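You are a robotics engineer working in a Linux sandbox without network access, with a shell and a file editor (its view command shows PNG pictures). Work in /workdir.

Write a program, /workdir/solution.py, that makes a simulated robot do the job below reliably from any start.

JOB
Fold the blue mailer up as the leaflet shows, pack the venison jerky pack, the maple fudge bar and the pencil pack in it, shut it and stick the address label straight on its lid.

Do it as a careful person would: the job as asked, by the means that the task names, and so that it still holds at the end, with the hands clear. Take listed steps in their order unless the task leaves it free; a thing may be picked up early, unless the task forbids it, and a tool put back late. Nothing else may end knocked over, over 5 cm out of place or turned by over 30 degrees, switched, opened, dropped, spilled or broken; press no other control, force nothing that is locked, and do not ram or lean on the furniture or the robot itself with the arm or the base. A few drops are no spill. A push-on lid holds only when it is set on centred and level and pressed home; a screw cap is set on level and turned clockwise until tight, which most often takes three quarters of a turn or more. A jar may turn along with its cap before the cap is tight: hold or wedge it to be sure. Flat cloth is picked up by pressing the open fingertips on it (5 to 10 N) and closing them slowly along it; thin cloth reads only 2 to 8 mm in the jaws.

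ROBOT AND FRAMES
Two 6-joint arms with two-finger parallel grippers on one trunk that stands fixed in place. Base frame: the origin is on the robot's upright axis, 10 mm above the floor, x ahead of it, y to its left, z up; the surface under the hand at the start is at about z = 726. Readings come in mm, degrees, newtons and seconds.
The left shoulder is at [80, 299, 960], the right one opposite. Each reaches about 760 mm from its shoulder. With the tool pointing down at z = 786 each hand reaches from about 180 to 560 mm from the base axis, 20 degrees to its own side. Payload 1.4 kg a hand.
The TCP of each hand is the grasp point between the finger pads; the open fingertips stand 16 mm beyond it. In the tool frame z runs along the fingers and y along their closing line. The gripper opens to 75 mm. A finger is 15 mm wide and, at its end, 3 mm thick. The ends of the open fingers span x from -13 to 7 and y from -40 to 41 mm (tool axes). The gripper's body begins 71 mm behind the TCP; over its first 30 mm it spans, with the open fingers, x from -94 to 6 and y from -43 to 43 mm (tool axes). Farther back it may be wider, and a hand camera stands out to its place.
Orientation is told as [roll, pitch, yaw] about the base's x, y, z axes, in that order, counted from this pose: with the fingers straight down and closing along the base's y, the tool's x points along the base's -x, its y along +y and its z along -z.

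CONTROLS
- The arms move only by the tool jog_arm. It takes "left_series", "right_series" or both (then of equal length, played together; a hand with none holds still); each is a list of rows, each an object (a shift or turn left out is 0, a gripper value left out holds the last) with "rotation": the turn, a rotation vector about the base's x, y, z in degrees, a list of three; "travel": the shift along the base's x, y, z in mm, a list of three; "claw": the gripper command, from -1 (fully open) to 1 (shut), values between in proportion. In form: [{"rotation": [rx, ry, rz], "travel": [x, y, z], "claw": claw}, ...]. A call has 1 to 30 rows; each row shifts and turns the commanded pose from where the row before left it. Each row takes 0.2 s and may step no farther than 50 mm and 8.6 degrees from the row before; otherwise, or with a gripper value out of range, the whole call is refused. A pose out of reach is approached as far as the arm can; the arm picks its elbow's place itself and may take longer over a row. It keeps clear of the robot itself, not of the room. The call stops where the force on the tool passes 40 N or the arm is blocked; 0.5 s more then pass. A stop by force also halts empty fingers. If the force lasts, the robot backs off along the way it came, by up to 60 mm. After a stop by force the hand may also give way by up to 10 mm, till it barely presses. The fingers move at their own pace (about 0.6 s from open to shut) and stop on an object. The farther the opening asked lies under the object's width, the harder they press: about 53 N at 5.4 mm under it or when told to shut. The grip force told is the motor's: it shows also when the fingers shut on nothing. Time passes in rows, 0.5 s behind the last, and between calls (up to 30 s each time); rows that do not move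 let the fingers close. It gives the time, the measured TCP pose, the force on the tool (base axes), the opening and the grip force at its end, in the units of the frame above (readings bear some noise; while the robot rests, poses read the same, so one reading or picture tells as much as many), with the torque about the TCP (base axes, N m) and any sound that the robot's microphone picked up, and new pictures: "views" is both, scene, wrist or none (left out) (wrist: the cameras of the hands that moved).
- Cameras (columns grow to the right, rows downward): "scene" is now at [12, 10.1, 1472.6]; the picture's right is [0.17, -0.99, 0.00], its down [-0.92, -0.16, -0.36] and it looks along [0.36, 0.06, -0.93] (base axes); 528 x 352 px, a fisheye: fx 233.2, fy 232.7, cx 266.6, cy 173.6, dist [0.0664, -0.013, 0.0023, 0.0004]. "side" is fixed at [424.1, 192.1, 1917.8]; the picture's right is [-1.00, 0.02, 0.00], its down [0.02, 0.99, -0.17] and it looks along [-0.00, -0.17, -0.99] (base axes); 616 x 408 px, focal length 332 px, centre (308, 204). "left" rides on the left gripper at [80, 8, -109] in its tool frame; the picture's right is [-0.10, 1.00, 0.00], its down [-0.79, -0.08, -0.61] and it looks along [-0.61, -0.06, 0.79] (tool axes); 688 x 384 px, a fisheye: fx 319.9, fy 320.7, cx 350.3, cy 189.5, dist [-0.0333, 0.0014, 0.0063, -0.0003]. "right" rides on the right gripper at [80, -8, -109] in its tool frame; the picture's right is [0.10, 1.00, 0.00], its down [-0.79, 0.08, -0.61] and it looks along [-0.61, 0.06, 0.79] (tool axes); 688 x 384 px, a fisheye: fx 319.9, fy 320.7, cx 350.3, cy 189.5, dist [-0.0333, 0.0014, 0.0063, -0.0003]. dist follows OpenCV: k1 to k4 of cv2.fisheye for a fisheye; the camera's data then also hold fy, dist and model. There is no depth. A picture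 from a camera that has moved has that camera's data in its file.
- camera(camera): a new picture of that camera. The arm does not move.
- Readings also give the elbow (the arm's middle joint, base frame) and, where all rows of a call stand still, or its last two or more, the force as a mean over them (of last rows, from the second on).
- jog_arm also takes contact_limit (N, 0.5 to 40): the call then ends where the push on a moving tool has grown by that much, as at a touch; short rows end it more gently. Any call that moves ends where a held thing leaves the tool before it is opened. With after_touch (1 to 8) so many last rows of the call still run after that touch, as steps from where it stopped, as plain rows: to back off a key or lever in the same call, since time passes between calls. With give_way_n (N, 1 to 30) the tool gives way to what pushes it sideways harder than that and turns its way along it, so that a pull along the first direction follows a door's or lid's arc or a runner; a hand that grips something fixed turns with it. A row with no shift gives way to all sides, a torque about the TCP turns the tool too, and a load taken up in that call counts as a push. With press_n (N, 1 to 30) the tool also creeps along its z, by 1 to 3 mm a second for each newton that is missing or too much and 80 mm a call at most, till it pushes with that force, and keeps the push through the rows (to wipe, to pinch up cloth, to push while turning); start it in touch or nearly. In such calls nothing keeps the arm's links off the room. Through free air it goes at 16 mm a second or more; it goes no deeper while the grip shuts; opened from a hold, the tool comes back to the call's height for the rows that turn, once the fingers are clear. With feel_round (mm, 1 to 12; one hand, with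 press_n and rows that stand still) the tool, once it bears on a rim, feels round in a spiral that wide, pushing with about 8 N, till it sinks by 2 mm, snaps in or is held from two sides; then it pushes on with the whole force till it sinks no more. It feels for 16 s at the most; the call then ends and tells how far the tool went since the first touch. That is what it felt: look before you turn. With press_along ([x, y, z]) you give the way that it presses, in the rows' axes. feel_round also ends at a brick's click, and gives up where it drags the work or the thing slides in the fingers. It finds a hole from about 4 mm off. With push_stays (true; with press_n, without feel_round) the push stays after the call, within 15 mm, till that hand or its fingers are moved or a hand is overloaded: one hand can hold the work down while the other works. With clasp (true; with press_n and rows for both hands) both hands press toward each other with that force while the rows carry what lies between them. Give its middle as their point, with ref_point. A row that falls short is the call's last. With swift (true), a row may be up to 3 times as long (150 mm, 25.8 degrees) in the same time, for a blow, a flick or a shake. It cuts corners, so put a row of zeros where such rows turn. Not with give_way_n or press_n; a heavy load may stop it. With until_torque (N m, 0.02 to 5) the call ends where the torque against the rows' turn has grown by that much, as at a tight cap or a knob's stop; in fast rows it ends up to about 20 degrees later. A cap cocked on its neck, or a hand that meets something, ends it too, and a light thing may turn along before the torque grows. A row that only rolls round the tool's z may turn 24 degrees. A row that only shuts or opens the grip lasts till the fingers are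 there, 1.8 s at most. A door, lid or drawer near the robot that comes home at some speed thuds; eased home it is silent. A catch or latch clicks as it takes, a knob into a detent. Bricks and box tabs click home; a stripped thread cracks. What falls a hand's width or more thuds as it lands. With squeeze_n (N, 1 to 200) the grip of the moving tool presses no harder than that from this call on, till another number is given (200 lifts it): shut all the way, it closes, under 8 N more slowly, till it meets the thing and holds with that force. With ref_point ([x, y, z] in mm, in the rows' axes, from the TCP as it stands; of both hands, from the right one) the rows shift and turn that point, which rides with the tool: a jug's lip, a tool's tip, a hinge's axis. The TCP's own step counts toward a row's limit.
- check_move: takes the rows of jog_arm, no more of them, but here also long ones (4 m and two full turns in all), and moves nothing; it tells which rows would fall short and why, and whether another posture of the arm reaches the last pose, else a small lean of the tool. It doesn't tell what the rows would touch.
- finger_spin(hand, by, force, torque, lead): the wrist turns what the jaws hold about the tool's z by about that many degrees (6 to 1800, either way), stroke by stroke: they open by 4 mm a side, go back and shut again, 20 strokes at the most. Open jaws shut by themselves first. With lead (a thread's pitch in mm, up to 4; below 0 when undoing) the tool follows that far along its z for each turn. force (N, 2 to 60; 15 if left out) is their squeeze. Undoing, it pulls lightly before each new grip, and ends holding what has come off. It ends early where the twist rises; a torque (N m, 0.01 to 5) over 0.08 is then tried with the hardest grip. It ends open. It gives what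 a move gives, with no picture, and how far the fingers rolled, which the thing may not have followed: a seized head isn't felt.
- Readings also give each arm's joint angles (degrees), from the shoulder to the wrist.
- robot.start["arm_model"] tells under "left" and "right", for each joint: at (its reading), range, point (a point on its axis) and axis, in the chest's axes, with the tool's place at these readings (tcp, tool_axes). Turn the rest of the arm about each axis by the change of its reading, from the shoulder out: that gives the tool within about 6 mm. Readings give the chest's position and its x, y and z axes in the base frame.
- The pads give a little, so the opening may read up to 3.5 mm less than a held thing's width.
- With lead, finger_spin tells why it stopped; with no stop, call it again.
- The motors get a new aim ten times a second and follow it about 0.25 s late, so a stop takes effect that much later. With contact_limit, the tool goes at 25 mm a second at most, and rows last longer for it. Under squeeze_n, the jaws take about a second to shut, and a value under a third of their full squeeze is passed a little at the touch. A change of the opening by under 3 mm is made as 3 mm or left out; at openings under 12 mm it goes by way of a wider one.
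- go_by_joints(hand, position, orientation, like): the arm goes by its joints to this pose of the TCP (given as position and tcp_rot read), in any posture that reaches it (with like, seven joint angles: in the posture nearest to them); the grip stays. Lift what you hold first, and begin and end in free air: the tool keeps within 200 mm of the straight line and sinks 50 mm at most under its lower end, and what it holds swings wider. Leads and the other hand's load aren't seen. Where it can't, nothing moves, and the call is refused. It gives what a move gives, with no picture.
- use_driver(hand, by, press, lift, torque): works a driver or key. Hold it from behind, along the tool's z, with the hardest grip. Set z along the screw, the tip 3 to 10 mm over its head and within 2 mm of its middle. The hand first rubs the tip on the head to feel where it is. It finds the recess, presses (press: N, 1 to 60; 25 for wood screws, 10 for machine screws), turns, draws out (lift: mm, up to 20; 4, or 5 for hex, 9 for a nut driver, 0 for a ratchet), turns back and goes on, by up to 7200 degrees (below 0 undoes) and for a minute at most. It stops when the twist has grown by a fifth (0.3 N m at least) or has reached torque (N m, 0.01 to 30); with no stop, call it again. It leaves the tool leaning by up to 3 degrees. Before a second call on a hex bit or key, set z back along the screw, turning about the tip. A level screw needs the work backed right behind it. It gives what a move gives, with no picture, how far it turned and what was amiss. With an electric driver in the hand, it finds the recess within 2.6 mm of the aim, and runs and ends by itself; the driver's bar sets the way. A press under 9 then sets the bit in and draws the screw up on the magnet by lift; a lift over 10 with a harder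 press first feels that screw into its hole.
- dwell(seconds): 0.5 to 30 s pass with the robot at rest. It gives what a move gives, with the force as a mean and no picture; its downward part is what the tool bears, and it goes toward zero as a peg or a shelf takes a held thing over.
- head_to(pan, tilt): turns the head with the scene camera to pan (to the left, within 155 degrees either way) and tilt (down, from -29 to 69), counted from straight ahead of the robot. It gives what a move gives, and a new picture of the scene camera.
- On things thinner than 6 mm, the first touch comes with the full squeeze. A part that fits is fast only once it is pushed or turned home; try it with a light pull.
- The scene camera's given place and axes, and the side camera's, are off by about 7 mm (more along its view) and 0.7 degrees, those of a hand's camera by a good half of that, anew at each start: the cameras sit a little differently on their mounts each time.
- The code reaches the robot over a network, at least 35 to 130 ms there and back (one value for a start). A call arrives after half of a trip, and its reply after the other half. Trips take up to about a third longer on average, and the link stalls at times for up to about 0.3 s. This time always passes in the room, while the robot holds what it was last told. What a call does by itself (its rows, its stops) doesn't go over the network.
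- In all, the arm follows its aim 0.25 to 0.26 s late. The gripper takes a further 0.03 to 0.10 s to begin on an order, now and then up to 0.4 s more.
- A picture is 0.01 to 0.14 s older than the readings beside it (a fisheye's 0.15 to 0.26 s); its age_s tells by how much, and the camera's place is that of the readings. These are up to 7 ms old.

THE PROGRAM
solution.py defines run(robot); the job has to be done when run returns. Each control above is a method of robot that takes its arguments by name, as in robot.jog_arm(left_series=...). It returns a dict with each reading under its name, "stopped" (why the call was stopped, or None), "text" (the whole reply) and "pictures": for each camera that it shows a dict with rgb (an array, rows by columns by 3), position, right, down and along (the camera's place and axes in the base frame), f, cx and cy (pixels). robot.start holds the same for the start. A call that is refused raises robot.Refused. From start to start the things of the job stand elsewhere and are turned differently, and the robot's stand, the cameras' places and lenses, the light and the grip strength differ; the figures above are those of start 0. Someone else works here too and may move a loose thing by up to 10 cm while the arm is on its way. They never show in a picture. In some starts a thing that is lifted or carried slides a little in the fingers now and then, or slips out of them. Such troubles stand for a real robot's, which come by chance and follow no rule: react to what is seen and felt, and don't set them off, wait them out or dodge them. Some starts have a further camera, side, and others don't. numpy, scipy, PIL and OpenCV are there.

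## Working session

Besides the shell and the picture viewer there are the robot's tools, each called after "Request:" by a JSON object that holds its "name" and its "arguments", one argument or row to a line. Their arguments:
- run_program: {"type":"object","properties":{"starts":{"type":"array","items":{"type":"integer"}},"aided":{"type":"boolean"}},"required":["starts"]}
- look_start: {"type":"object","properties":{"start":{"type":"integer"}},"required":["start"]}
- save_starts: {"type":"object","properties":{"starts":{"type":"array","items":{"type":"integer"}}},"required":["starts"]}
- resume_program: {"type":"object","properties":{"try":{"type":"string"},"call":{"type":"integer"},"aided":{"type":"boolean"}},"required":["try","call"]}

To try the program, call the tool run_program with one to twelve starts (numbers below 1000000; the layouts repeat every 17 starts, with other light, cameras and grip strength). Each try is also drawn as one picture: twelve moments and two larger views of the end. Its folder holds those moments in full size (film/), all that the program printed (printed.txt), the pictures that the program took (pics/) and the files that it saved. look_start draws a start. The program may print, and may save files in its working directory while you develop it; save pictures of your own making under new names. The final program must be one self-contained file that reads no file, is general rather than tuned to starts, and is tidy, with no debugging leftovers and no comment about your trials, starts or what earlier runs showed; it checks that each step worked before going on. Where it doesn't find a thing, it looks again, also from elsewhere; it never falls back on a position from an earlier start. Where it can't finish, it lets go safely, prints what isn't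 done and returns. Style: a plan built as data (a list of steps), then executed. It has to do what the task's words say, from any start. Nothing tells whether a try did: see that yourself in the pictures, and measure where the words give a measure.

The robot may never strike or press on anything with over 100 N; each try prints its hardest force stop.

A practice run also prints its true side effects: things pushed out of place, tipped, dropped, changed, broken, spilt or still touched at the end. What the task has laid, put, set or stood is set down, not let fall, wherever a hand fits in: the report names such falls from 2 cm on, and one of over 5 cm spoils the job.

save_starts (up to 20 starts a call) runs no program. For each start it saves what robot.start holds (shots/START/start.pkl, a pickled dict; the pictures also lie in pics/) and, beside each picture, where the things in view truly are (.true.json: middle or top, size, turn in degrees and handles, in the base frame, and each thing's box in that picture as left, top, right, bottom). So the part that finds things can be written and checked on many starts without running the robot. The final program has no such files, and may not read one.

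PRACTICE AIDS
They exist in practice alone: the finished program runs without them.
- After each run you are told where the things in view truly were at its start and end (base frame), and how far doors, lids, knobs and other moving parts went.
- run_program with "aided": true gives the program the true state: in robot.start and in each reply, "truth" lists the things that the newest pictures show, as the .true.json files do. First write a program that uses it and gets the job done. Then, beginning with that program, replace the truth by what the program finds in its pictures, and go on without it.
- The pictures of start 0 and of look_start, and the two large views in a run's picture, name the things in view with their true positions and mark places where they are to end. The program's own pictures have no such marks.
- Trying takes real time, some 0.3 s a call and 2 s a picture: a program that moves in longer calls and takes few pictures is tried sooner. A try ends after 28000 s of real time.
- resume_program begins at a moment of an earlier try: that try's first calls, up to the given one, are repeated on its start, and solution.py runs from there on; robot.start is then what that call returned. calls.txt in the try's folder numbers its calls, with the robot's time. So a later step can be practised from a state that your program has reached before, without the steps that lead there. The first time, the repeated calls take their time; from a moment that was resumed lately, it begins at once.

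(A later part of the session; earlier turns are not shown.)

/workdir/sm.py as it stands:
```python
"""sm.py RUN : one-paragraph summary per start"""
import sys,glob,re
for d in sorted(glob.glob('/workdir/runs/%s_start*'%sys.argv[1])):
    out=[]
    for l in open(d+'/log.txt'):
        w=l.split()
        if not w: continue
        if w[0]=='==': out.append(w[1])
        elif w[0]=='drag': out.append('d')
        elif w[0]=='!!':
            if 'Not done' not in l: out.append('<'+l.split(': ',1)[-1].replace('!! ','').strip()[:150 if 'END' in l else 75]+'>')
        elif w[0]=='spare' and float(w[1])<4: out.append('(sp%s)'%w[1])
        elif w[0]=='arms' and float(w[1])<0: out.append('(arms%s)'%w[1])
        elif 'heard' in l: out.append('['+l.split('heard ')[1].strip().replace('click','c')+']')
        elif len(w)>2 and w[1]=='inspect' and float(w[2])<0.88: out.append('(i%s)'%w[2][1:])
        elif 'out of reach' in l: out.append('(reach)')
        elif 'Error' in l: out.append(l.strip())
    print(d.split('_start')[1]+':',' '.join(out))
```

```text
truly, at the start (base frame, mm): blue mailer middle [341.0, -70.0, 745.0], turned -107.0 degrees; venison jerky pack middle [508.0, 330.0, 756.0], turned -39.0 degrees; blue mailer inside top [344.0, -71.0, 747.0], turned -107.0 degrees; maple fudge bar middle [561.0, 390.0, 756.0], turned -41.0 degrees; pencil pack middle [614.0, 450.0, 756.0], turned -43.0 degrees; address label middle [393.0, -436.0, 819.0], turned -71.0 degrees; blue mailer front wall middle [250.0, -42.0, 745.0], turned to -0.0 degrees (shut 90.0, open 0.0); blue mailer right front ear middle [214.0, -158.0, 745.0], turned to -0.0 degrees (shut 90.0, open 0.0); blue mailer right outer wall middle [300.0, -199.0, 745.0], turned to -0.0 degrees (shut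 90.0, open 0.0); blue mailer left front ear middle [287.0, 74.0, 745.0], turned to -0.0 degrees (shut 90.0, open 0.0); blue mailer back wall middle [432.0, -99.0, 745.0], turned to -0.0 degrees (shut 90.0, open 0.0); blue mailer right wall top middle [288.0, -237.0, 745.0], turned to 0.0 degrees (shut 90.0, open 0.0); blue mailer left outer wall middle [381.0, 58.0, 745.0], turned to -0.0 degrees (shut 90.0, open 0.0); blue mailer right back ear middle [394.0, -214.0, 745.0], turned to 0.0 degrees (shut 90.0, open 0.0); blue mailer right inner wall middle [276.0, -274.0, 745.0], turned to 0.0 degrees (shut 90.0, open 0.0); blue mailer left wall top middle [393.0, 96.0, 745.0], turned to 0.0 degrees (shut 90.0, open 0.0)
truly, at the end (base frame, mm): blue mailer middle [421.0, 31.0, 745.0], turned -76.0 degrees; venison jerky pack middle [429.0, 32.0, 755.0], turned -77.0 degrees; blue mailer inside top [425.0, 32.0, 747.0], turned -76.0 degrees; maple fudge bar middle [430.0, 35.0, 771.0], turned -77.0 degrees; pencil pack middle [431.0, 30.0, 787.0], turned -78.0 degrees; address label middle [425.0, 7.0, 818.0], turned -77.0 degrees; label feeder middle [431.0, -422.0, 781.0], turned -71.0 degrees; blue mailer left wall top middle [399.0, 123.0, 818.0], turned to 89.8 degrees (shut 90.0, open 0.0); treat tray middle [561.0, 390.0, 748.0], turned -41.0 degrees; blue mailer right wall top middle [443.0, -62.0, 818.0], turned to 91.5 degrees (shut 90.0, open 0.0); blue mailer right front ear middle [411.0, -69.0, 781.0], turned to 89.5 degrees (shut 90.0, open 0.0); blue mailer left outer wall middle [398.0, 127.0, 782.0], turned to 89.6 degrees (shut 90.0, open 0.0); blue mailer left back ear middle [430.0, 131.0, 780.0], turned to 89.5 degrees (shut 90.0, open 0.0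); blue mailer left lid wing middle [402.0, 116.0, 789.0], turned to 89.2 degrees (shut 90.0, open 0.0); blue mailer left inner wall middle [400.0, 120.0, 782.0], turned to 89.7 degrees (shut 90.0, open 0.0); blue mailer right outer wall middle [444.0, -65.0, 782.0], turned to 89.6 degrees (shut 90.0, open 0.0)
truly, parts that move: blue mailer front wall turns from 90 (shut) to 0 (open) degrees: -0 at the start, -0 to 148.4 on the way, 89.4 at the end; blue mailer right front ear turns from 90 (shut) to 0 (open) degrees: -0 at the start, -32.8 to 143.1 on the way, 89.5 at the end; blue mailer right outer wall turns from 90 (shut) to 0 (open) degrees: -0 at the start, -0 to 90.3 on the way, 89.6 at the end; blue mailer left front ear turns from 90 (shut) to 0 (open) degrees: -0 at the start, -32.8 to 143.1 on the way, 89.5 at the end; blue mailer back wall turns from 90 (shut) to 0 (open) degrees: -0 at the start, -0 to 92.3 on the way, 90.9 at the end; blue mailer right wall top turns from 90 (shut) to 0 (open) degrees: 0 at the start, 0 to 99.2 on the way, 91.5 at the end; blue mailer left outer wall turns from 90 (shut) to 0 (open) degrees: -0 at the start, -0 to 90.3 on the way, 89.6 at the end; blue mailer right back ear turns from 90 (shut) to 0 (open) degrees: 0 at the start, 0 to 147.1 on the way, 89.5 at the end
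```

```bash
cd /workdir && python3 sm.py 088; cat lg.sh; cat src/z_dev.py
```

```text
2000: 0 1 d 2 3 d d 4 5 6 7 8 9 d [c, c] 11 d [c, c] 13 14 15 <the mailer is not where it was> <the mailer does not look as it should> <the mailer does not look as it should> (i.70) 16 <settle left 392 [-13.3   3.9   0.5]> <the left hand does not hold the lid's wing> [thud] 16 d 17 19 21 d d <END t1087 clicks 2 ven[-30, 10, 10] y-1 t0 map[-37, 15, 26] y-5 t0 pen[-242, 127, 21] y27 t90 add[22, 0, 95] y-1 t19 l=70 tf=104>
2001: 0 1 d d d d d (sp-43) <stopped in row 12 (left hand): the arm was blocked (arm near the robot's bo> 1 d d 2 d 3 4 d d d d (sp-1) 5 6 7 8 9 d d d [c, c] 11 [c, c] 13 <the venison jerky pack is not where it was> 13 13 13 13 13 13 13 13 <END t1225 clicks 2 ven[-300, 62, 11] y48 t0 map[-354, 112, 11] y45 t0 pen[-410, 168, 11] y43 t0 add[608, 5, 74] y1 t0 l=-0 liw=94 rlw=-0 lwt=85 tf=0 l>
2002: 0 1 d 2 3 4 5 6 7 d 8 9 d [c, c] 11 [c, c] 13 14 <something is in the left hand's way> 14 15 16 d 17 18 19 21 <END t994 clicks 2 ven[5, 7, 10] y1 t0 map[5, 8, 26] y0 t0 pen[2, 7, 42] y0 t0 add[26, -3, 73] y-1 t2>
2003: 0 1 2 3 4 d 5 6 7 8 9 d [c, c] 11 d [c, c] 13 14 15 16 d 17 18 19 21 <END t956 clicks 2 ven[-2, 8, 9] y0 t0 map[0, 8, 25] y-1 t0 pen[-1, 8, 41] y-1 t0 add[25, -4, 72] y0 t2>
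2005: 0 1 d 2 3 4 d 5 5 6 7 8 9 d [c, c] 11 [c, c] 13 14 15 16 d 17 18 19 21 <END t988 clicks 2 ven[-2, 8, 10] y-1 t0 map[-2, 7, 26] y-1 t0 pen[2, 5, 42] y-1 t0 add[23, -3, 73] y-2 t2>
2006: 0 1 2 3 d 4 5 6 7 8 9 [c, c] 11 [c, c] 13 14 15 <the pencil pack is not where it was> 15 16 d 17 18 19 21 <END t946 clicks 2 ven[-2, 7, 10] y-1 t0 map[-1, 4, 26] y-1 t0 pen[-2, 3, 42] y-1 t0 add[24, 0, 73] y-2 t2>
2007: 0 1 2 3 d d 4 5 6 7 8 9 [c, c] 11 d [c, c] 13 <the venison jerky pack is not where it was> 13 14 <the maple fudge bar is not where it was> 14 15 <the pencil pack is not where it was> 15 16 d 17 18 19 21 <the right hand does not hold the address label> 21 <END t1052 clicks 2 ven[2, 8, 9] y-1 t0 map[0, 6, 25] y0 t0 pen[0, 5, 41] y0 t0 add[26, 0, 72] y-1 t2 lwt=80 liw=99>
2008: 0 1 d 2 3 4 d (sp3) 5 5 6 7 d 8 9 d [c, c] 11 [c, c] <stopped in row 5 (right hand): the force on the tool passed its limit at 43> 13 <settle left 331 [ 3.5 -4.1  5.5]> 14 15 16 d 17 18 19 21 <END t1011 clicks 2 ven[2, 10, 10] y0 t0 map[-2, 6, 26] y0 t0 pen[0, 5, 42] y0 t0 add[26, -1, 73] y-2 t2 rwt=81 riw=98>
2009: 0 1 1 1 <stopped in row 1 (right hand): the force on the tool passed its limit at 40> 1 2 3 d 4 5 6 7 8 9 [c, c] <settle right 290 [-20.5  -4.7 -14.3]> 11 [c, c] 13 14 15 16 d 17 18 19 21 d d <END t1068 clicks 2 ven[-2, 7, 10] y-1 t0 map[-4, 6, 26] y-2 t0 pen[-9, 5, 42] y-1 t0 add[25, 0, 73] y-1 t2>
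2011: 0 1 d 2 3 4 d 5 6 7 8 9 [c, c] 11 [c, c] 13 <the left hand does not hold the venison jerky pack> 13 14 [thud] <the left hand does not hold the maple fudge bar> 14 <the maple fudge bar is not where it was> 14 (reach) (reach) <something is in the right hand's way> (reach) (reach) (reach) <settle right 371 [-3.8  3.2 -1.7]> 14 (reach) (reach) <something is in the right hand's way> (reach) (reach) (reach) <settle right 389 [-0.1  1.7 -0.1]> 14 (reach) (reach) <something is in the right hand's way> (reach) (reach) (reach) <settle right 407 [ 0.5  1.  -1.6]> 14 (reach) (reach) <something is in the right hand's way> <halt>
2012: 0 1 2 3 d 4 5 6 7 8 9 [c, c] 11 d [c, c] 13 14 15 16 d 17 18 19 21 <END t910 clicks 2 ven[2, 9, 9] y0 t0 map[-2, 7, 25] y0 t0 pen[1, 10, 41] y-1 t0 add[25, -3, 72] y0 t2>
2029: 0 1 2 3 d 4 5 6 7 8 9 [c, c] 11 d [c, c] 13 14 15 16 d 17 18 19 21 d <END t925 clicks 2 ven[0, 8, 10] y-1 t0 map[-1, 9, 26] y-1 t0 pen[3, 9, 42] y-2 t0 add[24, -1, 73] y-1 t2>
#!/bin/bash
# lg.sh RUN_N first_step last_step [brief]
f=runs/${1/_/_start}/log.txt
awk -v a=$2 -v b=$3 '/^==/{on=($2>=a && $2<=b)} on' $f | sed -E 's/ +/ /g; s/\[ /[/g; s/\. /.0 /g; s/ \]/]/g; s/approached as far as the arm can: //' | { if [ -n "$4" ]; then grep -v ' err \[.*F \['; else cat; fi; } | grep -v -E '\[-?(2[67]|3[12])[0-9]\.[0-9] -[23][0-9.]* 1[89]' | cut -c1-160


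# ================================================================ development wrapper
import pickle, base64, zlib, time, traceback
np.set_printoptions(precision=1, suppress=True, linewidth=220)
TN = {'front': 'front wall', 'back': 'back wall', 'lid': 'lid', 'tuck': 'tuck flap', 'front ear': 'front ear', 'back ear': 'back ear', 'wing': 'lid wing', 'outer': 'outer wall', 'ridge': 'wall top', 'inner': 'inner wall'}
def tname(p): return 'blue mailer ' + (TN[p] if isinstance(p, str) else NAME[p[1]] + ' ' + TN[p[0]])
def short(n): return ''.join(w[0] for w in n.split()[2:])
def log(*a):
    with open('log.txt', 'a') as f: _print(*a, file=f)
_print = print
def print(*a):
    log('!!', *a); SAID.append(a)
    if SAID[-4:].count(a) > 3 and 'tries' in DEV: raise Halt
SAID = []
class Halt(BaseException): pass
_Job = Job
class Job(_Job):
    n = 0; t = 0; T = {}; cur = None; attempts = 0
    def call(self, control, **k):
        r = super().call(control, **k); self.n += 1; self.t = r.get('t', self.t); out = []
        for t in r.get('truth') or []:
            old = self.T.get(t['name'], {})
            if 'now' in t:
                if abs(t['now'] - old.get('now', 0)) > 1.5: out.append('%s=%.0f' % (short(t['name']), t['now']))
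            elif 'tilt' in t and old and any(t[k] != old[k] for k in ('centre', 'yaw', 'tilt')): out.insert(0, '%s%s y%.0f t%s' % (t['name'][:4], [int(x) for x in t['centre']], t['yaw'], t['tilt']))
            self.T[t['name']] = t
        if r.get('stopped') or 'out of reach' in r['text']: out.append(str([l[:160] for l in r['text'].split('\n') if 'stopped' in l or 'reach' in l][:2])); open('text%03d.txt' % self.n, 'w').write(r['text'] + repr(k))
        if r.get('heard'): out.append('heard ' + str(r['heard']))
        if out: log('     ', self.n, ' '.join(out))
        return r
    def move(self, *steps, frame=None, **k):
        F = frame or self.belief.frame
        try: return super().move(*steps, frame=frame, **k)
        finally:
            for s in sorted({a.side for st in steps for a in ([st] if isinstance(st, Aim) else st)}):
                a = self.arms[s]; w = forward(s, self.belief.from_reading(s, a.wanted.reading, a.wanted.push)); p = self.place_of(s, F)
                log('  ', self.n, 't%.0f' % self.t, NAME[s][0], p, 'err', p - F.to_local(w.tcp + w.rot @ a.wanted.point), 'F', a.force @ F.axes, 'g', a.opening)
            if self.cur in DEV.get('film', ()):
                for s in DEV.get('cams', SIDES): self.picture(s)
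    def play(self, rows, **k):
        rows = list(rows); cur = {s: a.wanted for s, a in self.arms.items()}; m = 99
        for row in rows:
            cur.update(row); A, B = [arm_balls(forward(s, cur[s].reading), hand_balls(round(cur[s].jaws))) for s in SIDES]
            m = min(m, (cdist(A[:, :3], B[:, :3]) - B[:, 3] - A[:, 3:]).min())
        if m < 18: log('   arms %.0f' % m)
        return super().play(rows, **k)
    def picture(self, side):
        v = super().picture(side)
        if 'fake' not in self.robot.start:
            pickle.dump(dict(side=side, picture=v.picture, reading=v.reading, push=v.push, cast=self.casts[side], balls=np.vstack([self.balls(LEFT), self.balls(RIGHT)]), mean=self.belief.mean.copy(), mounts=self.belief.mounts, T=dict(self.T), step=self.cur), open('p%03d_%s.pkl' % (self.n, NAME[side][0]), 'wb'))
        return v
    def report(self, tag):
        B = self.belief; t = self.T.get('blue mailer'); f = np.r_[B.frame.origin, B.frame.yaw]
        log('  ', self.n, tag, f, 'err', f - [*t['centre'], t['yaw']] + [0, 0, 1, 0] if t else '', ' '.join('%s %.0f/%.0f' % (short(tname(p)), B.angle(p), self.T.get(tname(p), {}).get('now', np.nan)) for p in PARTS[1:] if abs(B.angle(p) - self.T.get(tname(p), {}).get('now', 0)) > 3), 'fit %.2f' % FIT[0])
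    def peek(self, *a):
        try: super().peek(*a)
        finally: self.report('peek')
    def inspect(self, *a):
        try: super().inspect(*a)
        finally: self.report('inspect %.2f' % self.belief.agreement(self.views or []))
    def spot(self, thing, view):
        f = super().spot(thing, view); t = self.T.get(thing.name)
        log('  ', self.n, 'spot', thing.name[:5], NAME[view.side][0], f and (np.r_[f.origin[:2] - t['centre'][:2], wrap(f.yaw - t['yaw'], 180)] if t else np.r_[f.origin, f.yaw])); return f
    def settle(self, side):
        if 'travel' in [f.name for f in traceback.extract_stack()]: log('!! settle', NAME[side], self.n, self.arms[side].lag)
        super().settle(side)
    def shift(self, c):
        log('   drag to', c.end.origin, round(c.end.yaw), 'bow', c.bow); super().shift(c)
    def haul(self, aims, acts):
        bp = self.better_place
        def f(n, e):
            g = bp(n, e); F = g.end if g else self.belief.frame
            if g: log('   drag to', F.origin, '%.0fH' % F.yaw, 'bow', g.bow)
            log('   spare %.0f' % n[0].spare(F, self), 'lying %.0f' % self.clutter.distance(card_points(*panel_poses(F, self.belief.mean[88:]))).min()); del self.better_place; return g
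        self.better_place = f; super().haul(aims, acts)
    def make_room(self, coming):
        super().make_room(coming); log('   spare %.0f' % Needs(coming[0].acts(self), coming[0].sweeps).spare(self.belief.frame, self), 'lying %.0f' % self.clutter.distance(card_points(*self.belief.poses())).min())
    def perform(self, plan):
        left = super().perform(plan); T = self.T
        if T:
            F = Frame(T['blue mailer']['centre'], T['blue mailer']['yaw'])
            log('!! END t%.0f clicks %d' % (self.t, self.clicks), *['%s%s y%.0f t%s' % (n.name[:3], np.int32(F.to_local(np.array(T[n.name]['centre']))).tolist(), wrap(T[n.name]['yaw'] - F.yaw, 180), T[n.name]['tilt']) for n in [*PACKS, LABEL]], *['%s=%.0f' % (short(n), t['now']) for n, t in T.items() if 'now' in t and abs(t['now'] - 90) > 4])
        return left
    def attempt(self, step, later):
        self.cur = PLAN.index(step)
        S = {k: v for k, v in vars(self).items() if k not in ('robot', 'views', 'arms', 'belief', 'places', 'facts', 'taken')}; S['facts'] = [getattr(f, 'name', f) for f in self.facts]
        S['clutter'] = np.int16(self.clutter.heights); S['T'] = dict(self.T)
        pickle.dump((S, vars(self.belief), {s: {**vars(a), 'wanted': tuple(a.wanted)} for s, a in self.arms.items()}, {k.name: (f.origin, f.yaw) for k, f in self.places.items()}), open('state_%02d_%03d.pkl' % (self.cur, self.n), 'wb'))
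        log('== %d %s  call %d t%.0f' % (self.cur, step.name, self.n, self.t))
        if self.cur >= DEV.get('stop', 99): raise Halt
        TRIES[self.cur] = TRIES.get(self.cur, 0) + 1
        if TRIES[self.cur] > DEV.get('tries', 19) + 2 * ('pack' in step.name): raise Halt
        super().attempt(step, later)
FIT = [0]; TRIES = {}
_update = Belief.update
def _upd(self, *a):
    FIT[0] = _update(self, *a); return FIT[0]
Belief.update = _upd
def restore(job, state):
    S, B, A, P = state; vars(job).update(S); vars(job.belief).update(B); job.clutter = Clutter(job.clutter, job.belief.table)
    for s in SIDES: vars(job.arms[s]).update(A[s]); job.arms[s].wanted = Row(*A[s]['wanted'])
    N = {t.name: t for t in [*PACKS, LABEL]}; job.places = {N[k]: Frame(*f) for k, f in P.items()}; job.facts = {N.get(f, f) for f in job.facts}; job.taken = None; job.attempts = 0; job.clicks = DEV.get('clicks', job.clicks)
_run = run
def run(robot):
    try:
        if 'state' not in DEV: return _run(robot)
        job = Job.__new__(Job); job.robot = robot; job.belief = Belief(None); job.arms = {s: Arm.__new__(Arm) for s in SIDES}; job.views = type('V', (list,), {'__bool__': lambda s: True})(); job.earlier = None
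        restore(job, pickle.loads(zlib.decompress(base64.b64decode(DEV['state']))))
        job.earlier = job.belief.mean.copy()
        if 'experiment' in globals(): return experiment(job)
        for step in job.perform(PLAN[DEV.get('at', job.cur):]): print('Not done:', step.name)
    except Halt: log('!! halt')
    except Exception: log(traceback.format_exc()); _print("CRASHED, see log.txt")
```

```bash
cd /workdir && cat src/e_job.py
```

```text
# ---------------------------------------------------------------- carrying out a plan

# A step makes its acts from what is known by then.  It is done when the creases named in
# `folds` are seen within their ranges and its `test`, if any, holds.  The steps after a
# `vital` one cannot do without it.  Earlier steps that it `rests_on` are done again if they come undone.
# It `sweeps` card through the given balls, for which there has to be room.
Step = namedtuple("Step", "name acts folds test vital rests_on sweeps", defaults=({}, None, True, (), NO_BALLS))
Act = namedtuple("Act", "verb arguments options")
ATTEMPTS = 9
UNREADABLE = ValueError, IndexError, cv2.error  # raised by a picture that lacks what is looked for
SLIP, TRAIL = 0.15, 13
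ROOM = Frame([0, 0, 0], -90)


def act(verb, *arguments, **options):
    return Act(verb, arguments, options)


def verbs(names):
    """For each of these methods of Job, a function that writes a call to it down as an act."""
    return [partial(act, name) for name in names.split()]


def aims_of(acts):
    """The aims of those acts that work on the mailer."""
    for verb, arguments, options in acts:
        if verb == "until":
            yield from aims_of(arguments[1])
        elif verb in ("move", "travel") and "frame" not in options:
            for step in arguments:
                yield from [step] if isinstance(step, Aim) else step


class Needs:
    """The reach and the room that acts need round the mailer."""

    def __init__(self, acts, swept=NO_BALLS):
        self.swept = swept
        self.choices = [[*map(Needs, ways)] for verb, ways, _ in acts if verb == "either"]
        self.hands = []
        for side in SIDES:
            aims = itertools.accumulate(
                [Aim(side, jaws=0, point=TIP), *[aim for aim in aims_of(acts) if aim.side == side]],
                lambda before, aim: Aim(*[old if new is None else new for old, new in zip(before, aim)]))
            poses = [(np.vstack([hand_balls(round(aim.jaws)), WRIST_LINK]), aim.at - aim.rot @ aim.point, aim.rot)
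                     for aim in aims if aim.at is not None and aim.rot is not None]
            if poses:
                balls = np.vstack([placed(*pose) for pose in poses])
                kept = np.unique(balls // 10, axis=0, return_index=True)[1]
                self.hands.append((side, *map(np.array, zip(*poses)), balls[kept], kept // len(poses[0][0])))

    def spare(self, frame, rig):
        """How many mm are left at the tightest place."""
        spares = [rig.room_for(placed(self.swept, frame.origin, frame.axes)) if len(self.swept) else 100]
        spares += [max(way.spare(frame, rig) for way in ways) for ways in self.choices]
        for side, shapes, tcps, rots, balls, owners in self.hands:
            balls = placed(balls, frame.origin, frame.axes)
            joints, margins = inverse(side, frame.to_base(tcps), frame.axes @ rots)
            spares += [margins.min(), (rig.clutter.distance(balls[:, :3]) - balls[:, 3]).min()]
            for tight in {joint_margin(joints).argmin(), owners[body_gaps(balls).argmin()]}:
                spares += rig.belief.leeway(side, joints[tight], shapes[tight])
        return min(spares)


class Course(namedtuple("Course", "start end bow")):
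    """The mailer's way from one frame to another, with how far it bows aside in its middle."""

    def at(self, share):
        start, end, bow = self
        origin = start.origin + share * (end.origin - start.origin) + 4 * share * max(0, 1 - share) * bow
        return Frame(origin, start.yaw + share * wrap(end.yaw - start.yaw))

    def up_to(self, share):
        return Course(self.start, self.at(share), share ** 2 * self.bow)

    def carry(self, aim, share, **more):
        """Where a hand that holds the mailer at the aim is at this share of the way, in the start's frame."""
        start, frame = self.start, self.at(share)
        return aim._replace(at=start.to_local(frame.to_base(aim.at)), rot=rot_z(frame.yaw - start.yaw) @ aim.rot, **more)

    def lifting(self, aim):
        """The aims for jaws that close on the mailer at the given one, take it along just off the table, and open again."""
        return [aim, *[self.carry(raised(aim, 4), share, jaws=0, pace=10) for share in np.linspace(0, 1, 5)],
                self.carry(aim, 1, jaws=0, rows=3), self.carry(aim, 1, rows=3)]

    def dragging(self, aim):
        """The aims for a fingertip that drags the mailer along from the given one.
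        It slips more when it pushes than when it pulls, and the soft arm trails behind."""
        aims = [self.carry(aim, share, pace=7) for share in np.linspace(0, 1 + SLIP, 5)]
        places = np.array([some.at for some in aims])
        places[1:, 1] += 2 * SLIP * np.maximum(np.diff(places[:, 1]), 0).cumsum()
        lead = TRAIL * (places[-1] - places[0]) / max(8, norm(places[-1] - places[0]))
        led = [some._replace(at=place + lead) for some, place in zip(aims, places)]
        return [aim, *led, led[-1], aims[-1]._replace(at=places[-1], rows=2)]


def apart(a, b):
    """By about how many mm a thing of the mailer's size differs between two frames."""
    return norm(a.origin - b.origin) + 2 * abs(wrap(a.yaw - b.yaw))


class Job(Rig):
    def __init__(self, robot):
        super().__init__(robot)
        self.table = None
        self.places = {}
        self.facts = set()
        self.attempts = 0  # at the present step, before the present one
        self.taken = None  # the thing that was gripped last, and the aim at which it was
        self.earlier = self.views = None  # the belief and the pictures of the last look at the mailer

    # ---- looking

    def overview(self):
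        self.travel(*[Aim(side, [side * 530, 240, 940], hold_rot(-side * 50), 0, TIP) for side in SIDES], frame=ROOM)
        return self.picture(HEAD)

    def find_blank(self):
        for pan in (0, 25, -25):
            self.call("head_to", pan=pan, tilt=66)
            view = self.overview()
            self.casts[HEAD] *= view.colour_cast()
            if self.belief.search(view, np.arange(-180, 180, 12)) > 0.4 and self.belief.update([view], 24) > 0.6:
                self.table, self.clutter = table_layout(view, self.belief)
                return
        raise Trouble("no flat blue mailer is to be seen")

    def viewpoints(self, side, frame, count=12):
        """Varied poses in which the hand's camera sees the blank, in an order that makes a short way."""
        clearance, (eye, axes) = self.clearance_test(side, 0), self.belief.mounts[side]
        found = []
        for u, v, z, turn, front, out in self.random.uniform([-40, -120, 75, -60, -20, -15],
                                                             [240, 130, 200, 100, 45, 40], (3000, 6)):
            aim = Aim(side, [side * u, v, z], hold_rot(side * turn, front, side * out), 0, TIP)
            rot = frame.axes @ aim.rot
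            tcp = frame.to_base(aim.at) - rot @ TIP
            joints, margin = inverse(side, tcp, rot)
            facing = rot @ axes[:, 2] @ unit(self.belief.frame.to_base([0, 60, 0]) - tcp - rot @ eye)
            if len(found) < count and margin > 24 and facing > 0.85 and clearance(joints) > 45:
                found.append((aim, joints))
        tour = [found.pop(np.argmax([aim.at[2] for aim, _ in found]))]
        while found:
            tour.append(found.pop(np.argmin([abs(joints - tour[-1][1]).max() for _, joints in found])))
        return [aim for aim, _ in tour]

    def calibrate(self):
        """Learn the errors of the arms from how their cameras see the flat blank."""
        belief = self.belief = Belief(self.belief.mounts)
        self.find_blank()
        for side in SIDES:
            frame, fits = self.stage(), []
            for aim in self.viewpoints(side, frame):
                self.travel(aim, frame=frame, room=35)
                view = self.picture(side)
                self.casts[side] *= view.colour_cast() ** (1 / (1 + len(fits)))
                fits.append(belief.try_update([view], 50 if sum(fits) < 3 else 20, 0.7))
            if np.mean(fits) < 0.7:
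                raise Trouble("the pictures of the blank do not agree with each other")
            view = self.overview()
            if belief.agreement([view]) < 0.88:
                raise Trouble("the blank has been moved")
        belief.fix_errors()
        self.table, self.clutter = table_layout(view, belief)
        self.note_places(view)
        self.earlier = belief.mean.copy()
        self.facts.add("calibrated")

    def spot(self, thing, view):
        if thing is LABEL:
            return find_label(view, self.belief.table + LABEL_LEVEL, grown(self.clutter.heights == FEEDER_HEIGHT, 25))
        return find_pack(view, thing, self.belief.table + TRAY_FLOOR, self.table)

    def note_places(self, view):
        self.places.update({thing: frame for thing in [*PACKS, LABEL] if (frame := self.spot(thing, view))})

    def look_for(self, thing):
        """Find a thing anew: with the head's camera, or else with the hands' from all over the table."""
        self.places.pop(thing, None)
        self.note_places(self.overview())
        for side in SIDES[::-1] if thing is LABEL else SIDES:
            for u, v, turn in ((430, 330, 0), (330, 240, 0), (480, 230, 0), (380, 440, 0), (230, 350, 0), (170, 290, 90)):
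                if thing not in self.places:
                    self.travel(Aim(side, [side * u, v, 940], hold_rot(side * turn, (v - 330) / 12), OPEN, TIP), frame=ROOM)
                    self.note_places(self.picture(side))
        if thing not in self.places:
            raise Trouble(f"the {thing.name} is nowhere to be seen")

    def sight(self, side, thing):
        """Check and sharpen a thing's place with the camera of the hand that is about to take it."""
        frame, seen = self.places[thing], self.spot(thing, self.picture(side))
        if seen:
            seen = self.places[thing] = Frame(seen.origin, frame.yaw + wrap(seen.yaw - frame.yaw, 180))
        else:
            self.look_for(thing)
        if not seen or apart(frame, seen) > 45:
            raise Trouble(f"the {thing.name} is not where it was")
        vars(frame).update(vars(seen))  # the acts that follow refer to this very frame

    def stage(self):
        """A frame near the mailer round which both hands can move freely."""
        return Frame(np.clip(self.belief.frame.origin, [350, -100, 0], [430, 100, np.inf]), -90)

    def peek(self, *sides):
        """Check and sharpen the mailer's place with the cameras of the hands that are about to touch it."""
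        self.belief.loosen(4, 4)
        if not self.belief.try_update([self.picture(side) for side in sides], 20, 0.55):
            raise Trouble("the mailer is not where it was")

    def inspect(self, parts=()):
        """Look at the mailer with all three cameras.  The creases of `parts` may be anywhere."""
        self.travel(*[Aim(side, [side * 165, -30, 190], hold_rot(side * 75, 0, side * 20), 0, TIP) for side in SIDES],
                    frame=self.stage())
        belief, views = self.belief, [self.picture(side) for side in NAME]
        self.move([Aim(side, [side * 320, -30, 190], pace=40) for side in SIDES], frame=self.stage())
        expected, tried = belief.mean.copy(), []
        for guess, widely in ((expected, False), (expected, True), (self.earlier, True)):
            belief.mean = guess.copy()
            if widely:
                belief.search(views[1], np.arange(-60, 61, 10))
                belief.update(views, 30)
                for part in [*parts] * min(2, len(parts)):
                    belief.scan(views, part, np.arange(-48, 141, 4))
            belief.loosen(8, 8)
            fit, agreement = belief.update(views, 24), belief.agreement(views)
            quality = min(fit + 0.1, agreement)
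            tried.append((agreement + fit / 2 - 0.02 * widely, quality, belief.mean, belief.cov))
            if quality > 0.92:
                break
        _, quality, belief.mean, belief.cov = max(tried, key=lambda entry: entry[0])
        if quality < 0.7:
            raise Trouble("the mailer does not look as it should")
        self.earlier, self.views = belief.mean.copy(), views

    # ---- keeping the mailer where the hands can work on it

    def easiest(self, aims, frame, lift=0):
        """The first of the aims with enough reach and room, or else the best, and the mm that it has to spare."""
        clearance = self.clearance_test(aims[0].side, aims[0].jaws)

        def spare(aim, place):
            joints, margin = joints_for(aim._replace(at=place), frame)
            return min(12, margin, *self.belief.leeway(aim.side, joints, hand_balls(round(aim.jaws))), clearance(joints) + 35)

        spares = [min(spare(aim, place) for place in (aim.at, aim.at + lift * UP, backed(aim, 120).at)) for aim in aims]
        return aims[np.argmax(spares)], max(spares)

    def better_place(self, needs, enough):
        """The course to a better place for the mailer, if the first of the coming needs is not met where it lies."""
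        start = self.belief.frame
        card = np.pad(start.to_local(card_points(*self.belief.poses())), [(0, 0), (0, 1)])

        def lying(frame):
            balls = placed(card, frame.origin, frame.axes)
            return min(self.room_for(balls), within(self.table, frame.origin) - 50)

        def freest(goal):
            """A course round the other things, and the mm that it has to spare."""
            tried = []
            for way in ((0, 0, 0), (-1, 0, 0), (0, -1, 0), (0, 1, 0), (1, 0, 0), (-1, -1, 0), (-1, 1, 0)):
                course = Course(start, goal, np.multiply(way, min(40, apart(start, goal) / 5)))
                spare = min(lying(course.at(share)) + 10 * (1 - share) for share in np.arange(0.1, 1, 0.15))
                tried.append((course, min(26, spare) - norm(course.bow) / 10))
                if spare > 23:
                    break
            return max(tried, key=lambda entry: entry[1])

        def frame_at(pose):
            return Frame([*pose[:2], start.origin[2]], pose[2])

        def merit(pose, ahead=len(needs)):
            """With nothing ahead, only a rough and quick one."""
            frame = frame_at(pose)
            spare = [freest(frame)[1] if ahead else 0, lying(frame), *[some.spare(frame, self) for some in needs[:ahead or 1]]]
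            weights = np.r_[1, 1, 1, 0.12 * 0.8 ** np.arange(len(spare) - 3)]
            askew = max(0, abs(frame.yaw + 90) - 45)
            return weights @ sum(np.clip(spare, -40 - 60 * (weights == 1), limit) for limit in (0, 8, 16, 26)) \
                - 0.05 * apart(start, frame) - 10 * askew

        if min(needs[0].spare(start, self), lying(start) + 5) > enough:
            return None
        here = np.array([*start.origin[:2], start.yaw])
        guesses = sorted(self.random.uniform([280, -220, -135], [480, 120, -45], (900, 3)), key=partial(merit, ahead=0))
        guesses = [here, *sorted(guesses[-40:], key=merit)[-3:]]
        best = max((climb(merit, guess, [20, 20, 8], 2) for guess in guesses), key=merit)
        return freest(frame_at(best))[0] if merit(best) > merit(here) + 8 else None

    def room_for(self, balls):
        """How far balls on the card stay from the other things and from the robot's body."""
        near = balls[balls[:, 0] < 200]
        return min((self.clutter.distance(balls[:, :3]) - balls[:, 3]).min(initial=100), body_gaps(near).min(initial=100))

    def make_room(self, steps):
        """Shift the mailer till the first of the steps fits, with an eye on the others."""
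        needs = [Needs(step.acts(self), step.sweeps) for step in steps]
        for enough in (4, 2, 0, -2, -6):
            course = self.better_place(needs, enough)
            if not course:
                return
            self.shift(course)
            self.inspect()

    def haul(self, aims, acts):
        """Take the mailer, which is held at the aims, to where the acts fit, and carry them out."""
        course = self.better_place([Needs(acts)], 8)
        if course:
            self.belief.expect_at(course.end)
            self.move(*[[course.carry(aim, share, pace=6) for aim in aims] for share in np.linspace(0, 1, 7)[1:]],
                      frame=course.start)
        self.carry_out(acts)

    def handles(self, sides, spots, jaws, course):
        """For each hand the aims by which it can best take the mailer along
        from one of the spots, and the mm that the hands have to spare."""
        start = course.start
        card = start.to_local(card_points(*self.belief.poses()))
        standing = cKDTree(np.vstack([card[card[:, 2] > spots[0][2] + 20], [0, 0, -500]]))

        def rated(aim):
            way = course.lifting(aim) if jaws else course.dragging(aim)
            needs = Needs([act("move", raised(aim, 45), *way, raised(way[-1], 45))])
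            hand = placed(hand_balls(jaws), aim.at - aim.rot @ TIP, aim.rot)
            beside = (standing.query(hand[:, :3] + [[0 * UP], [45 * UP]])[0] - hand[:, 3]).min()
            arms = [arm_balls(forward(aim.side, joints_for(some, start)[0]), hand_balls(jaws)) for some in way[1:6:2]]
            return way, min(25, beside + 10, needs.spare(start, self)), arms

        def merit(choice):
            _, spares, arms = zip(*choice)
            spares = [*spares, *[min(25, *map(gap, *pair)) for pair in itertools.combinations(arms, 2)]]
            return min(spares) + 0.1 * sum(spares)

        options = [[rated(Aim(side, np.multiply(spot, [side, 1, 1]), hold_rot(side * turn, front, side * out), jaws, TIP))
                    for spot in spots for front in (0, 15, 30, -15)
                    for turn, out in ([(0, 0)] if jaws else itertools.product((0, 40, 80), (5, 20)))] for side in sides]
        ways, spares, _ = zip(*max(itertools.product(*options), key=merit))
        return ways, min(spares)

    def shift(self, course):
        """Take the mailer along the course by its side walls, or else slide it with fingertips pressed on it."""
        belief, move = self.belief, partial(self.move, frame=course.start)
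        shut = belief.angle("lid") > 30
        walls = [side for side in SIDES if belief.angle(("outer", side)) > 80 and not shut]
        flat = [(150, 0, 8), (115, 25, 8), (215, 0, 8), (60, 0, 8), *([(70, 165, 8)] if belief.angle("back") < 10 else [])]
        for course in [course.up_to(share) for share in (1, 0.6, 0.35)]:
            ways, spare = (self.handles(walls, [(95, -5, 52), (95, -35, 52)], 34, course) if walls else
                           self.handles(SIDES, [(72, 25, 82)] if shut else flat, 0, course))
            if spare > 0 and (walls or apart(course.start, course.end) < 150):  # a long slide strays too far
                break
        first, *onward, last = zip(*ways)
        self.travel(*[raised(aim, 45) for aim in first])
        self.peek(*[aim.side for aim in first])
        move([aim._replace(pace=12) for aim in first])
        if walls:
            self.grip(walls, 200, (5, 13), "a side wall")
        belief.expect_at(course.end)
        if walls:
            move(*onward, last, [raised(aim, 45, pace=30) for aim in last])
            return
        move([aim._replace(rows=6) for aim in first], *onward, last, press_n=3, press_along=[0, 0, -1])
        move([raised(aim, 45, pace=30) for aim in last])
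        for side in SIDES:
            self.settle(side)

    # ---- the other acts

    def expect(self, angles):
        for part, angle in angles.items():
            self.belief.expect(part, angle, 8)

    def listen(self):
        self.clicks = 0

    def either(self, *ways):
        """Carry out the first list of acts that has ample room, or else the one that has most."""
        self.carry_out(max(ways, key=lambda acts: min(20, Needs(acts).spare(self.belief.frame, self))))

    def until(self, test, *ways):
        """Try one list of acts after the other till the test holds."""
        for acts in ways:
            if not test(self):
                self.carry_out(acts)

    def bear_down(self, side, force):
        """Press down with this force; how far the joints must be wound up for it is felt on the way."""
        self.move(Aim(side, push=down(force - 8)))
        self.move(Aim(side, push=down(force - 8 + np.clip(force - norm(self.arms[side].force), 0, 12)), rows=2))

    def has_arrived(self, side, way, slack):
        """Whether the hand has got as far along this way as it was to go."""
        return self.arms[side].lag @ self.belief.frame.axes @ way < slack

    def arrived(self, side, way, slack):
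        if not self.has_arrived(side, way, slack):
            raise Trouble(f"something is in the {NAME[side]} hand's way")

    def holds(self, side, widths, what):
        if not widths[0] <= self.arms[side].opening <= widths[1]:
            self.taken = None
            raise Trouble(f"the {NAME[side]} hand does not hold {what}")

    def grip(self, sides, squeeze, widths, what, jaws=0):
        """Close the jaws, wait till they stand still, and check the width of what they hold."""
        for _ in range(8):
            before = [self.arms[side].opening for side in sides]
            self.move([Aim(side, jaws=jaws, rows=2) for side in sides], squeeze_n=squeeze)
            if np.allclose(before, [self.arms[side].opening for side in sides], atol=0.35):
                break
        for side in sides:
            self.holds(side, widths, what)

    def take(self, thing, aim, squeeze, widths):
        self.grip([aim.side], squeeze, widths, f"the {thing.name}")
        self.taken = thing, aim

    def release(self, aim):
        self.move(aim, squeeze_n=200)
        self.taken = None

    def put_back(self):
        thing, aim = self.taken
        frame = self.places[thing]
        self.travel(backed(aim, 120, jaws=None), frame=frame)
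        self.move(backed(aim, 2, jaws=None, pace=10), backed(aim, 2, rows=4), backed(aim, 120), frame=frame)

    def draw_clear(self, side, laden):
        """If the hand is close to something, move it a little along the freest way."""
        arm, posture = self.arms[side], self.posture(side)
        clearance = self.clearance_test(side, arm.opening)
        tips = [posture.tcp + posture.rot @ [0, y * arm.opening / 2, 12] for y in SIDES]

        def freedom(shift):
            way = [inverse(side, posture.tcp + share * shift, posture.rot) for share in (0.3, 0.6, 1)]
            crossed = sum(card_depth(tip, shift[None], *self.belief.poses())[0] < 1.2 for tip in tips)
            spare = sum(min(clearance(joints), 15) + 5 * min(margin, 0) for joints, margin in way)
            return spare - 60 * crossed - norm(shift[:2]) / 3

        if clearance(inverse(side, *posture[:2])[0]) < 12:
            ways = [UP, -posture.rot[:, 2], (0, -side, 0), (0, -2 * side, -0.8), (-1, 0, 0), (-1, 0, -0.8), (-1, -side, 0)]
            shift = max((35 * np.add(way, UP) for way in (ways[:1] if laden else ways)), key=freedom)
            self.move(Aim(side, self.place_of(side, ROOM) + shift @ ROOM.axes, pace=10), frame=ROOM)

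    def withdraw(self):
        """Let go of the mailer and draw the hands away from it.  A hand that has a firm hold goes last."""
        for side, arm in sorted(self.arms.items(), key=lambda item: item[1].opening - item[1].wanted.jaws):
            laden = self.taken and self.taken[1].side == side
            if not laden:
                with suppress(Trouble):
                    self.move(Aim(side, point=TIP, push=NO_PUSH),
                              Aim(side, jaws=min(OPEN, arm.opening + 14) * (arm.opening > 1), rows=2), squeeze_n=200)
            for _ in range(3):
                with suppress(Trouble):
                    self.draw_clear(side, laden)

    # ---- steps

    def carry_out(self, acts):
        for verb, arguments, options in acts:
            getattr(self, verb)(*arguments, **options)

    def is_done(self, step):
        folded = all(low <= self.belief.angle(part) <= high for part, (low, high) in step.folds.items())
        return folded and (step.test is None or step.test(self))

    def attempt(self, step, later):
        if "calibrated" in self.facts and not self.taken:
            self.make_room([step, *later])
        self.views = None
        self.carry_out(step.acts(self))

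    def achieve(self, step, later):
        """Attempt a step till a look at the mailer shows that it is done."""
        self.attempts, known = -1, len(self.facts)
        for _ in range(3 * ATTEMPTS):
            try:
                if "calibrated" in self.facts and not self.views:
                    self.inspect({part: None for some in [step, *step.rests_on] for part in some.folds})
                if self.is_done(step):
                    return True
                self.attempts += 1
                if self.attempts >= (ATTEMPTS if step.vital else 1) + 2 * (len(self.facts) - known):
                    break
                self.attempt(next((earlier for earlier in step.rests_on if not self.is_done(earlier)), step), later)
            except (Trouble, *UNREADABLE) as trouble:
                print(f"{step.name}: {trouble}")
                self.views = None
                self.withdraw()
        if self.taken:
            with suppress(Trouble):
                self.put_back()
        return False

    def perform(self, plan):
        """Carry the steps out in their order; returns those that are not done."""
        undone = []
        for number, step in enumerate(plan):
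            if any(earlier.vital for earlier in undone) or not self.achieve(step, plan[number + 1:number + 9]):
                undone.append(step)
        return undone
```

```bash
cd /workdir && cat src/d_things.py; grep -n "pack\|Pack" src/f_plan.py
```

```text
# ---------------------------------------------------------------- the other things

Thing = namedtuple("Thing", "name size hues saturation", defaults=(None, None))
PACKS = [Thing("venison jerky pack", (118, 46, 16), (4, 29), 0.33),
         Thing("maple fudge bar", (100, 42, 16), (36, 66), 0.45),
         Thing("pencil pack", (95, 46, 16), (90, 170), 0.2)]
LABEL = Thing("address label", (62, 85))
TRAY_FLOOR, TRAY_HEIGHT = 4, 20
LABEL_LEVEL, FEEDER_HEIGHT = 74, 82
FEEDER = [-58, -48], [75, 110]  # corners of the feeder in the frame of its label


def hsv(rgb):
    return cv2.split(cv2.cvtColor(rgb / 255, cv2.COLOR_RGB2HSV))


def patches(mask):
    """The mask's connected parts, the largest first."""
    count, numbers = cv2.connectedComponents(np.uint8(mask))
    return sorted((numbers == number for number in range(1, count)), key=np.sum, reverse=True)


def filled(mask):
    return cv2.fillConvexPoly(np.uint8(mask), cv2.convexHull(cv2.findNonZero(np.uint8(mask))), 1) > 0


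def region(frame, low, high):
    """The part of the map that a rectangle in this frame covers."""
    local = frame.to_local(MAP)[..., :2]
    return ((local > low) & (local < high)).all(-1)


def table_layout(view, belief):
    """The outline of the table's top, and all that is on it but the mailer."""
    rgb, shown = view.from_above(view.rgb, belief.table)
    card = grown(view.from_above(np.uint8(view.outline_mask(*belief.poses())), belief.table)[0], 3)
    shown &= ~card
    hue, saturation, value = hsv(rgb)
    beside = grown(card, 10) & shown
    value, saturation = value / np.median(value[beside]), saturation / np.median(saturation[beside])
    wood = shown & (abs(hue - np.median(hue[beside])) < 20) & (abs(saturation - 1.1) < 0.55) & (value > 0.72)
    white = shown & (saturation < 1) & (value > 0.9)
    top = filled(patches(grown(grown(wood | white | card, -6), 6))[0] & ~card)
    things = grown(grown(shown & ~wood & top, -1), 1)
    grey = (value < 0.8) & (np.ptp(rgb, axis=-1) < 0.3 * rgb.max(-1) + 5)
    feeder = filled(patches(grown(grown(things & grey & (MAP[..., 0] < 650), -2), 2))[0])
    label = find_label(view, belief.table + LABEL_LEVEL, grown(feeder, 15))
    if label:
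        feeder |= region(label, *FEEDER)
    things &= ~grown(feeder, 4)
    printed = grown(things & (rgb.min(-1) < 0.8 * np.median(rgb.min(-1)[beside])) & grown(top, -5), -1)
    heights = FEEDER_HEIGHT * feeder
    for patch in patches(things & grown(printed, 24)):  # white that is far from any print is glare
        if (patch & printed).sum() > 120:
            upright = patch[-10:].any()  # what stands up hides the table behind it
            heights = np.maximum(heights, 260 * filled(patch) if upright else TRAY_HEIGHT * filled(patch & grown(printed, 12)))
    return cv2.convexHull(np.float32(MAP[top][:, :2])), Clutter(heights, belief.table)


def within(outline, point):
    """How far a point lies inside an outline."""
    return cv2.pointPolygonTest(outline, (float(point[0]), float(point[1])), True)


def pack_colour(view, pack, share=1.0):
    """Where the picture has the pack's hue and at least this share of its least saturation."""
    hue, saturation, value = hsv(view.rgb)
    mask = (hue > pack.hues[0]) & (hue < pack.hues[1]) & (saturation > share * pack.saturation) & (value > 0.12)
    return np.uint8(grown(grown(grown(mask & view.clear, 2), -3), 1))


def pack_outlines(view, pack):
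    """Outlines of distinct, mostly unhidden patches of the pack's colour, each with its saturation."""
    in_the_open = grown(np.pad(view.clear, 1), -2)[1:-1, 1:-1]
    for share in (1.2, 1, 0.8, 0.62):  # bright light pales the colours
        for contour in cv2.findContours(pack_colour(view, pack, share), cv2.RETR_EXTERNAL, cv2.CHAIN_APPROX_NONE)[0]:
            pixels = contour[:, 0]
            inside = cv2.fillPoly(np.zeros(in_the_open.shape, np.uint8), [pixels], 1) > 0
            saturation = np.percentile(hsv(view.rgb[None, inside])[1], 70)
            if saturation > 1.25 * share * pack.saturation and in_the_open[pixels[:, 1], pixels[:, 0]].mean() > 0.6:
                yield pixels, saturation


def find_pack(view, pack, foot, table):
    """The frame of a pack that lies flat on this level, or None."""
    length, width, height = pack.size
    corners = lattice([-length / 2, -width / 2, 0], [length / 2, width / 2, height], 25)
    ways = np.array([rot_z(angle)[:2, 0] for angle in range(0, 360, 10)]).T
    found = []
    for pixels, saturation in pack_outlines(view, pack):
        outline = np.float32(view.on_level(pixels, foot + height / 2)[:, :2])
        (x, y), (a, b), yaw = cv2.minAreaRect(outline)
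        if not (0.7 < max(a, b) / length < 1.4 and 0.45 < cv2.contourArea(outline) / (length * width) < 2.2):
            continue
        scale = np.sqrt(cv2.contourArea(pixels) / cv2.contourArea(outline))
        extents = (pixels @ ways).max(0) + 0.5

        def misses(pose):
            return ((view.project(Frame([*pose[:2], foot], pose[2]).to_base(corners)) @ ways).max(0) - extents) / scale

        fit = least_squares(misses, [x, y, yaw + 90 * (b > a)], loss="soft_l1", f_scale=2)
        steep = unit(view.eye - [x, y, foot])[2] > 0.6
        if steep and np.mean(abs(fit.fun)) < 3 + 1.5 / scale and within(table, fit.x) > 15:
            found.append((np.mean(abs(fit.fun)) - 15 * saturation, *fit.x))
    if not found:
        return None
    _, x, y, yaw = min(found)
    return Frame([x, y, foot], yaw)


def label_guesses(image, shown, where, yaws, count=4):
    """Poses (x, y, yaw) at which a view from above has a light patch of the label's size in a darker border."""
    (width, length), reach, scores = LABEL.size, 20, []
    darkest, brightest = image * shown, np.maximum(image, np.float32(~shown))
    around = MAP[:2 * reach + 1, :2 * reach + 1] - MAP[reach, reach]
    for yaw in yaws:
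        u, v, _ = np.moveaxis(around @ rot_z(yaw), -1, 0)
        beyond = np.maximum(abs(u) - width / 2, abs(v) - length / 2)
        border = (beyond > 1) & (beyond < 16) & (v > -8)
        inside = cv2.filter2D(darkest, -1, (beyond < 0) / np.sum(beyond < 0))
        outside = [cv2.filter2D(brightest, -1, border * part / np.sum(border * part)) for part in (u < -30, u > 30, v > 40)]
        scores.append(inside - np.max(outside, axis=0))
    best, turn = np.max(scores, axis=0), np.argmax(scores, axis=0)
    for _ in range(count):
        cell = cv2.minMaxLoc(best, np.uint8(shown & where))[3][::-1]
        yield np.array([*MAP[cell][:2], yaws[turn[cell]]])
        where = where & (norm(MAP - MAP[cell]) > 30)


def find_label(view, level, where, yaws=range(-170, -9, 8)):
    """The frame of the label, whose far part lies on something dark at this level, or None."""
    width, length = LABEL.size
    light = view.rgb[..., 0] / np.percentile(view.rgb[..., 0][view.clear], 95)
    rim = np.array([(s * width / 2, v, 0, s, 0, 0) for s in SIDES for v in np.arange(-6, 40, 3)]
                   + [(u, length / 2, 0, 0, 1, 0) for u in np.arange(-27, 28, 3)])

    def steps(pose, blur):
        frame = Frame([*pose[:2], level], pose[2])
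        offsets = np.linspace(-blur, blur, 8)
        pixels = view.project(frame.to_base(rim[:, None, :3] + offsets[:, None] * rim[:, None, 3:]))
        return view.sample(light, pixels) @ -np.sign(offsets) / 4

    found = []
    for pose in label_guesses(*view.from_above(np.float32(light), level), where, yaws):
        for blur in (8, 3):
            pose = climb(lambda trial: steps(trial, blur).mean(), pose, [3, 3, 4], 0.1)
        found.append((np.percentile(steps(pose, 7), 25), *pose))
    contrast, x, y, yaw = max(found)
    return Frame([x, y, level], yaw) if contrast > 0.13 else None
253:def slide(pack, start, distance, job):
254:    """Put the fingertips down on a pack or behind it, and slide it sideways."""
255:    frame = job.places[pack]
259:    return [fly(aim._replace(at=aim.at + 40 * UP), frame=frame), sight(aim.side, pack),
261:            look_for(pack)]
264:def lay_in(pack, aim, job):
265:    """Put the pack on the stack, with the wrist leaning away from the open lid."""
266:    side, (_, width, height) = aim.side, pack.size
271:            holds(side, (width - 8, width + 8), f"the {pack.name}"), peek(-side, HEAD),
276:def pack_in(pack, job):
279:    if pack not in job.places:
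280:        return [look_for(pack)]
281:    frame, width = job.places[pack], pack.size[1]
288:    for other in [other for other in PACKS if other != pack and other in job.places and other not in job.facts]:
292:            return slide(pack, [0, 0, 9], -35 * np.sign(crowding.mean()), job)
294:            return pack_in(other, job)
296:        return slide(pack, [0, -toward * (width / 2 + 12), 7], 70 * toward, job)
297:    return [*approach(pack, aim, frame, 30), go(backed(aim, 25, rows=2), aim._replace(pace=7), frame=frame),
298:            arrived(side, -UP, 5), take(pack, aim, 6, (width - 8, width + 8)),
300:            *lay_in(pack, aim, job)]
303:def is_packed(pack, job):
304:    """Note the packs that show inside the box; the next one laid in will hide them."""
307:        colour, shown = view.from_above(pack_colour(view, some), job.belief.table + 30)
310:    return pack in job.facts
509:    *[Step(f"pack the {pack.name}", partial(pack_in, pack), test=partial(is_packed, pack)) for pack in PACKS],
```

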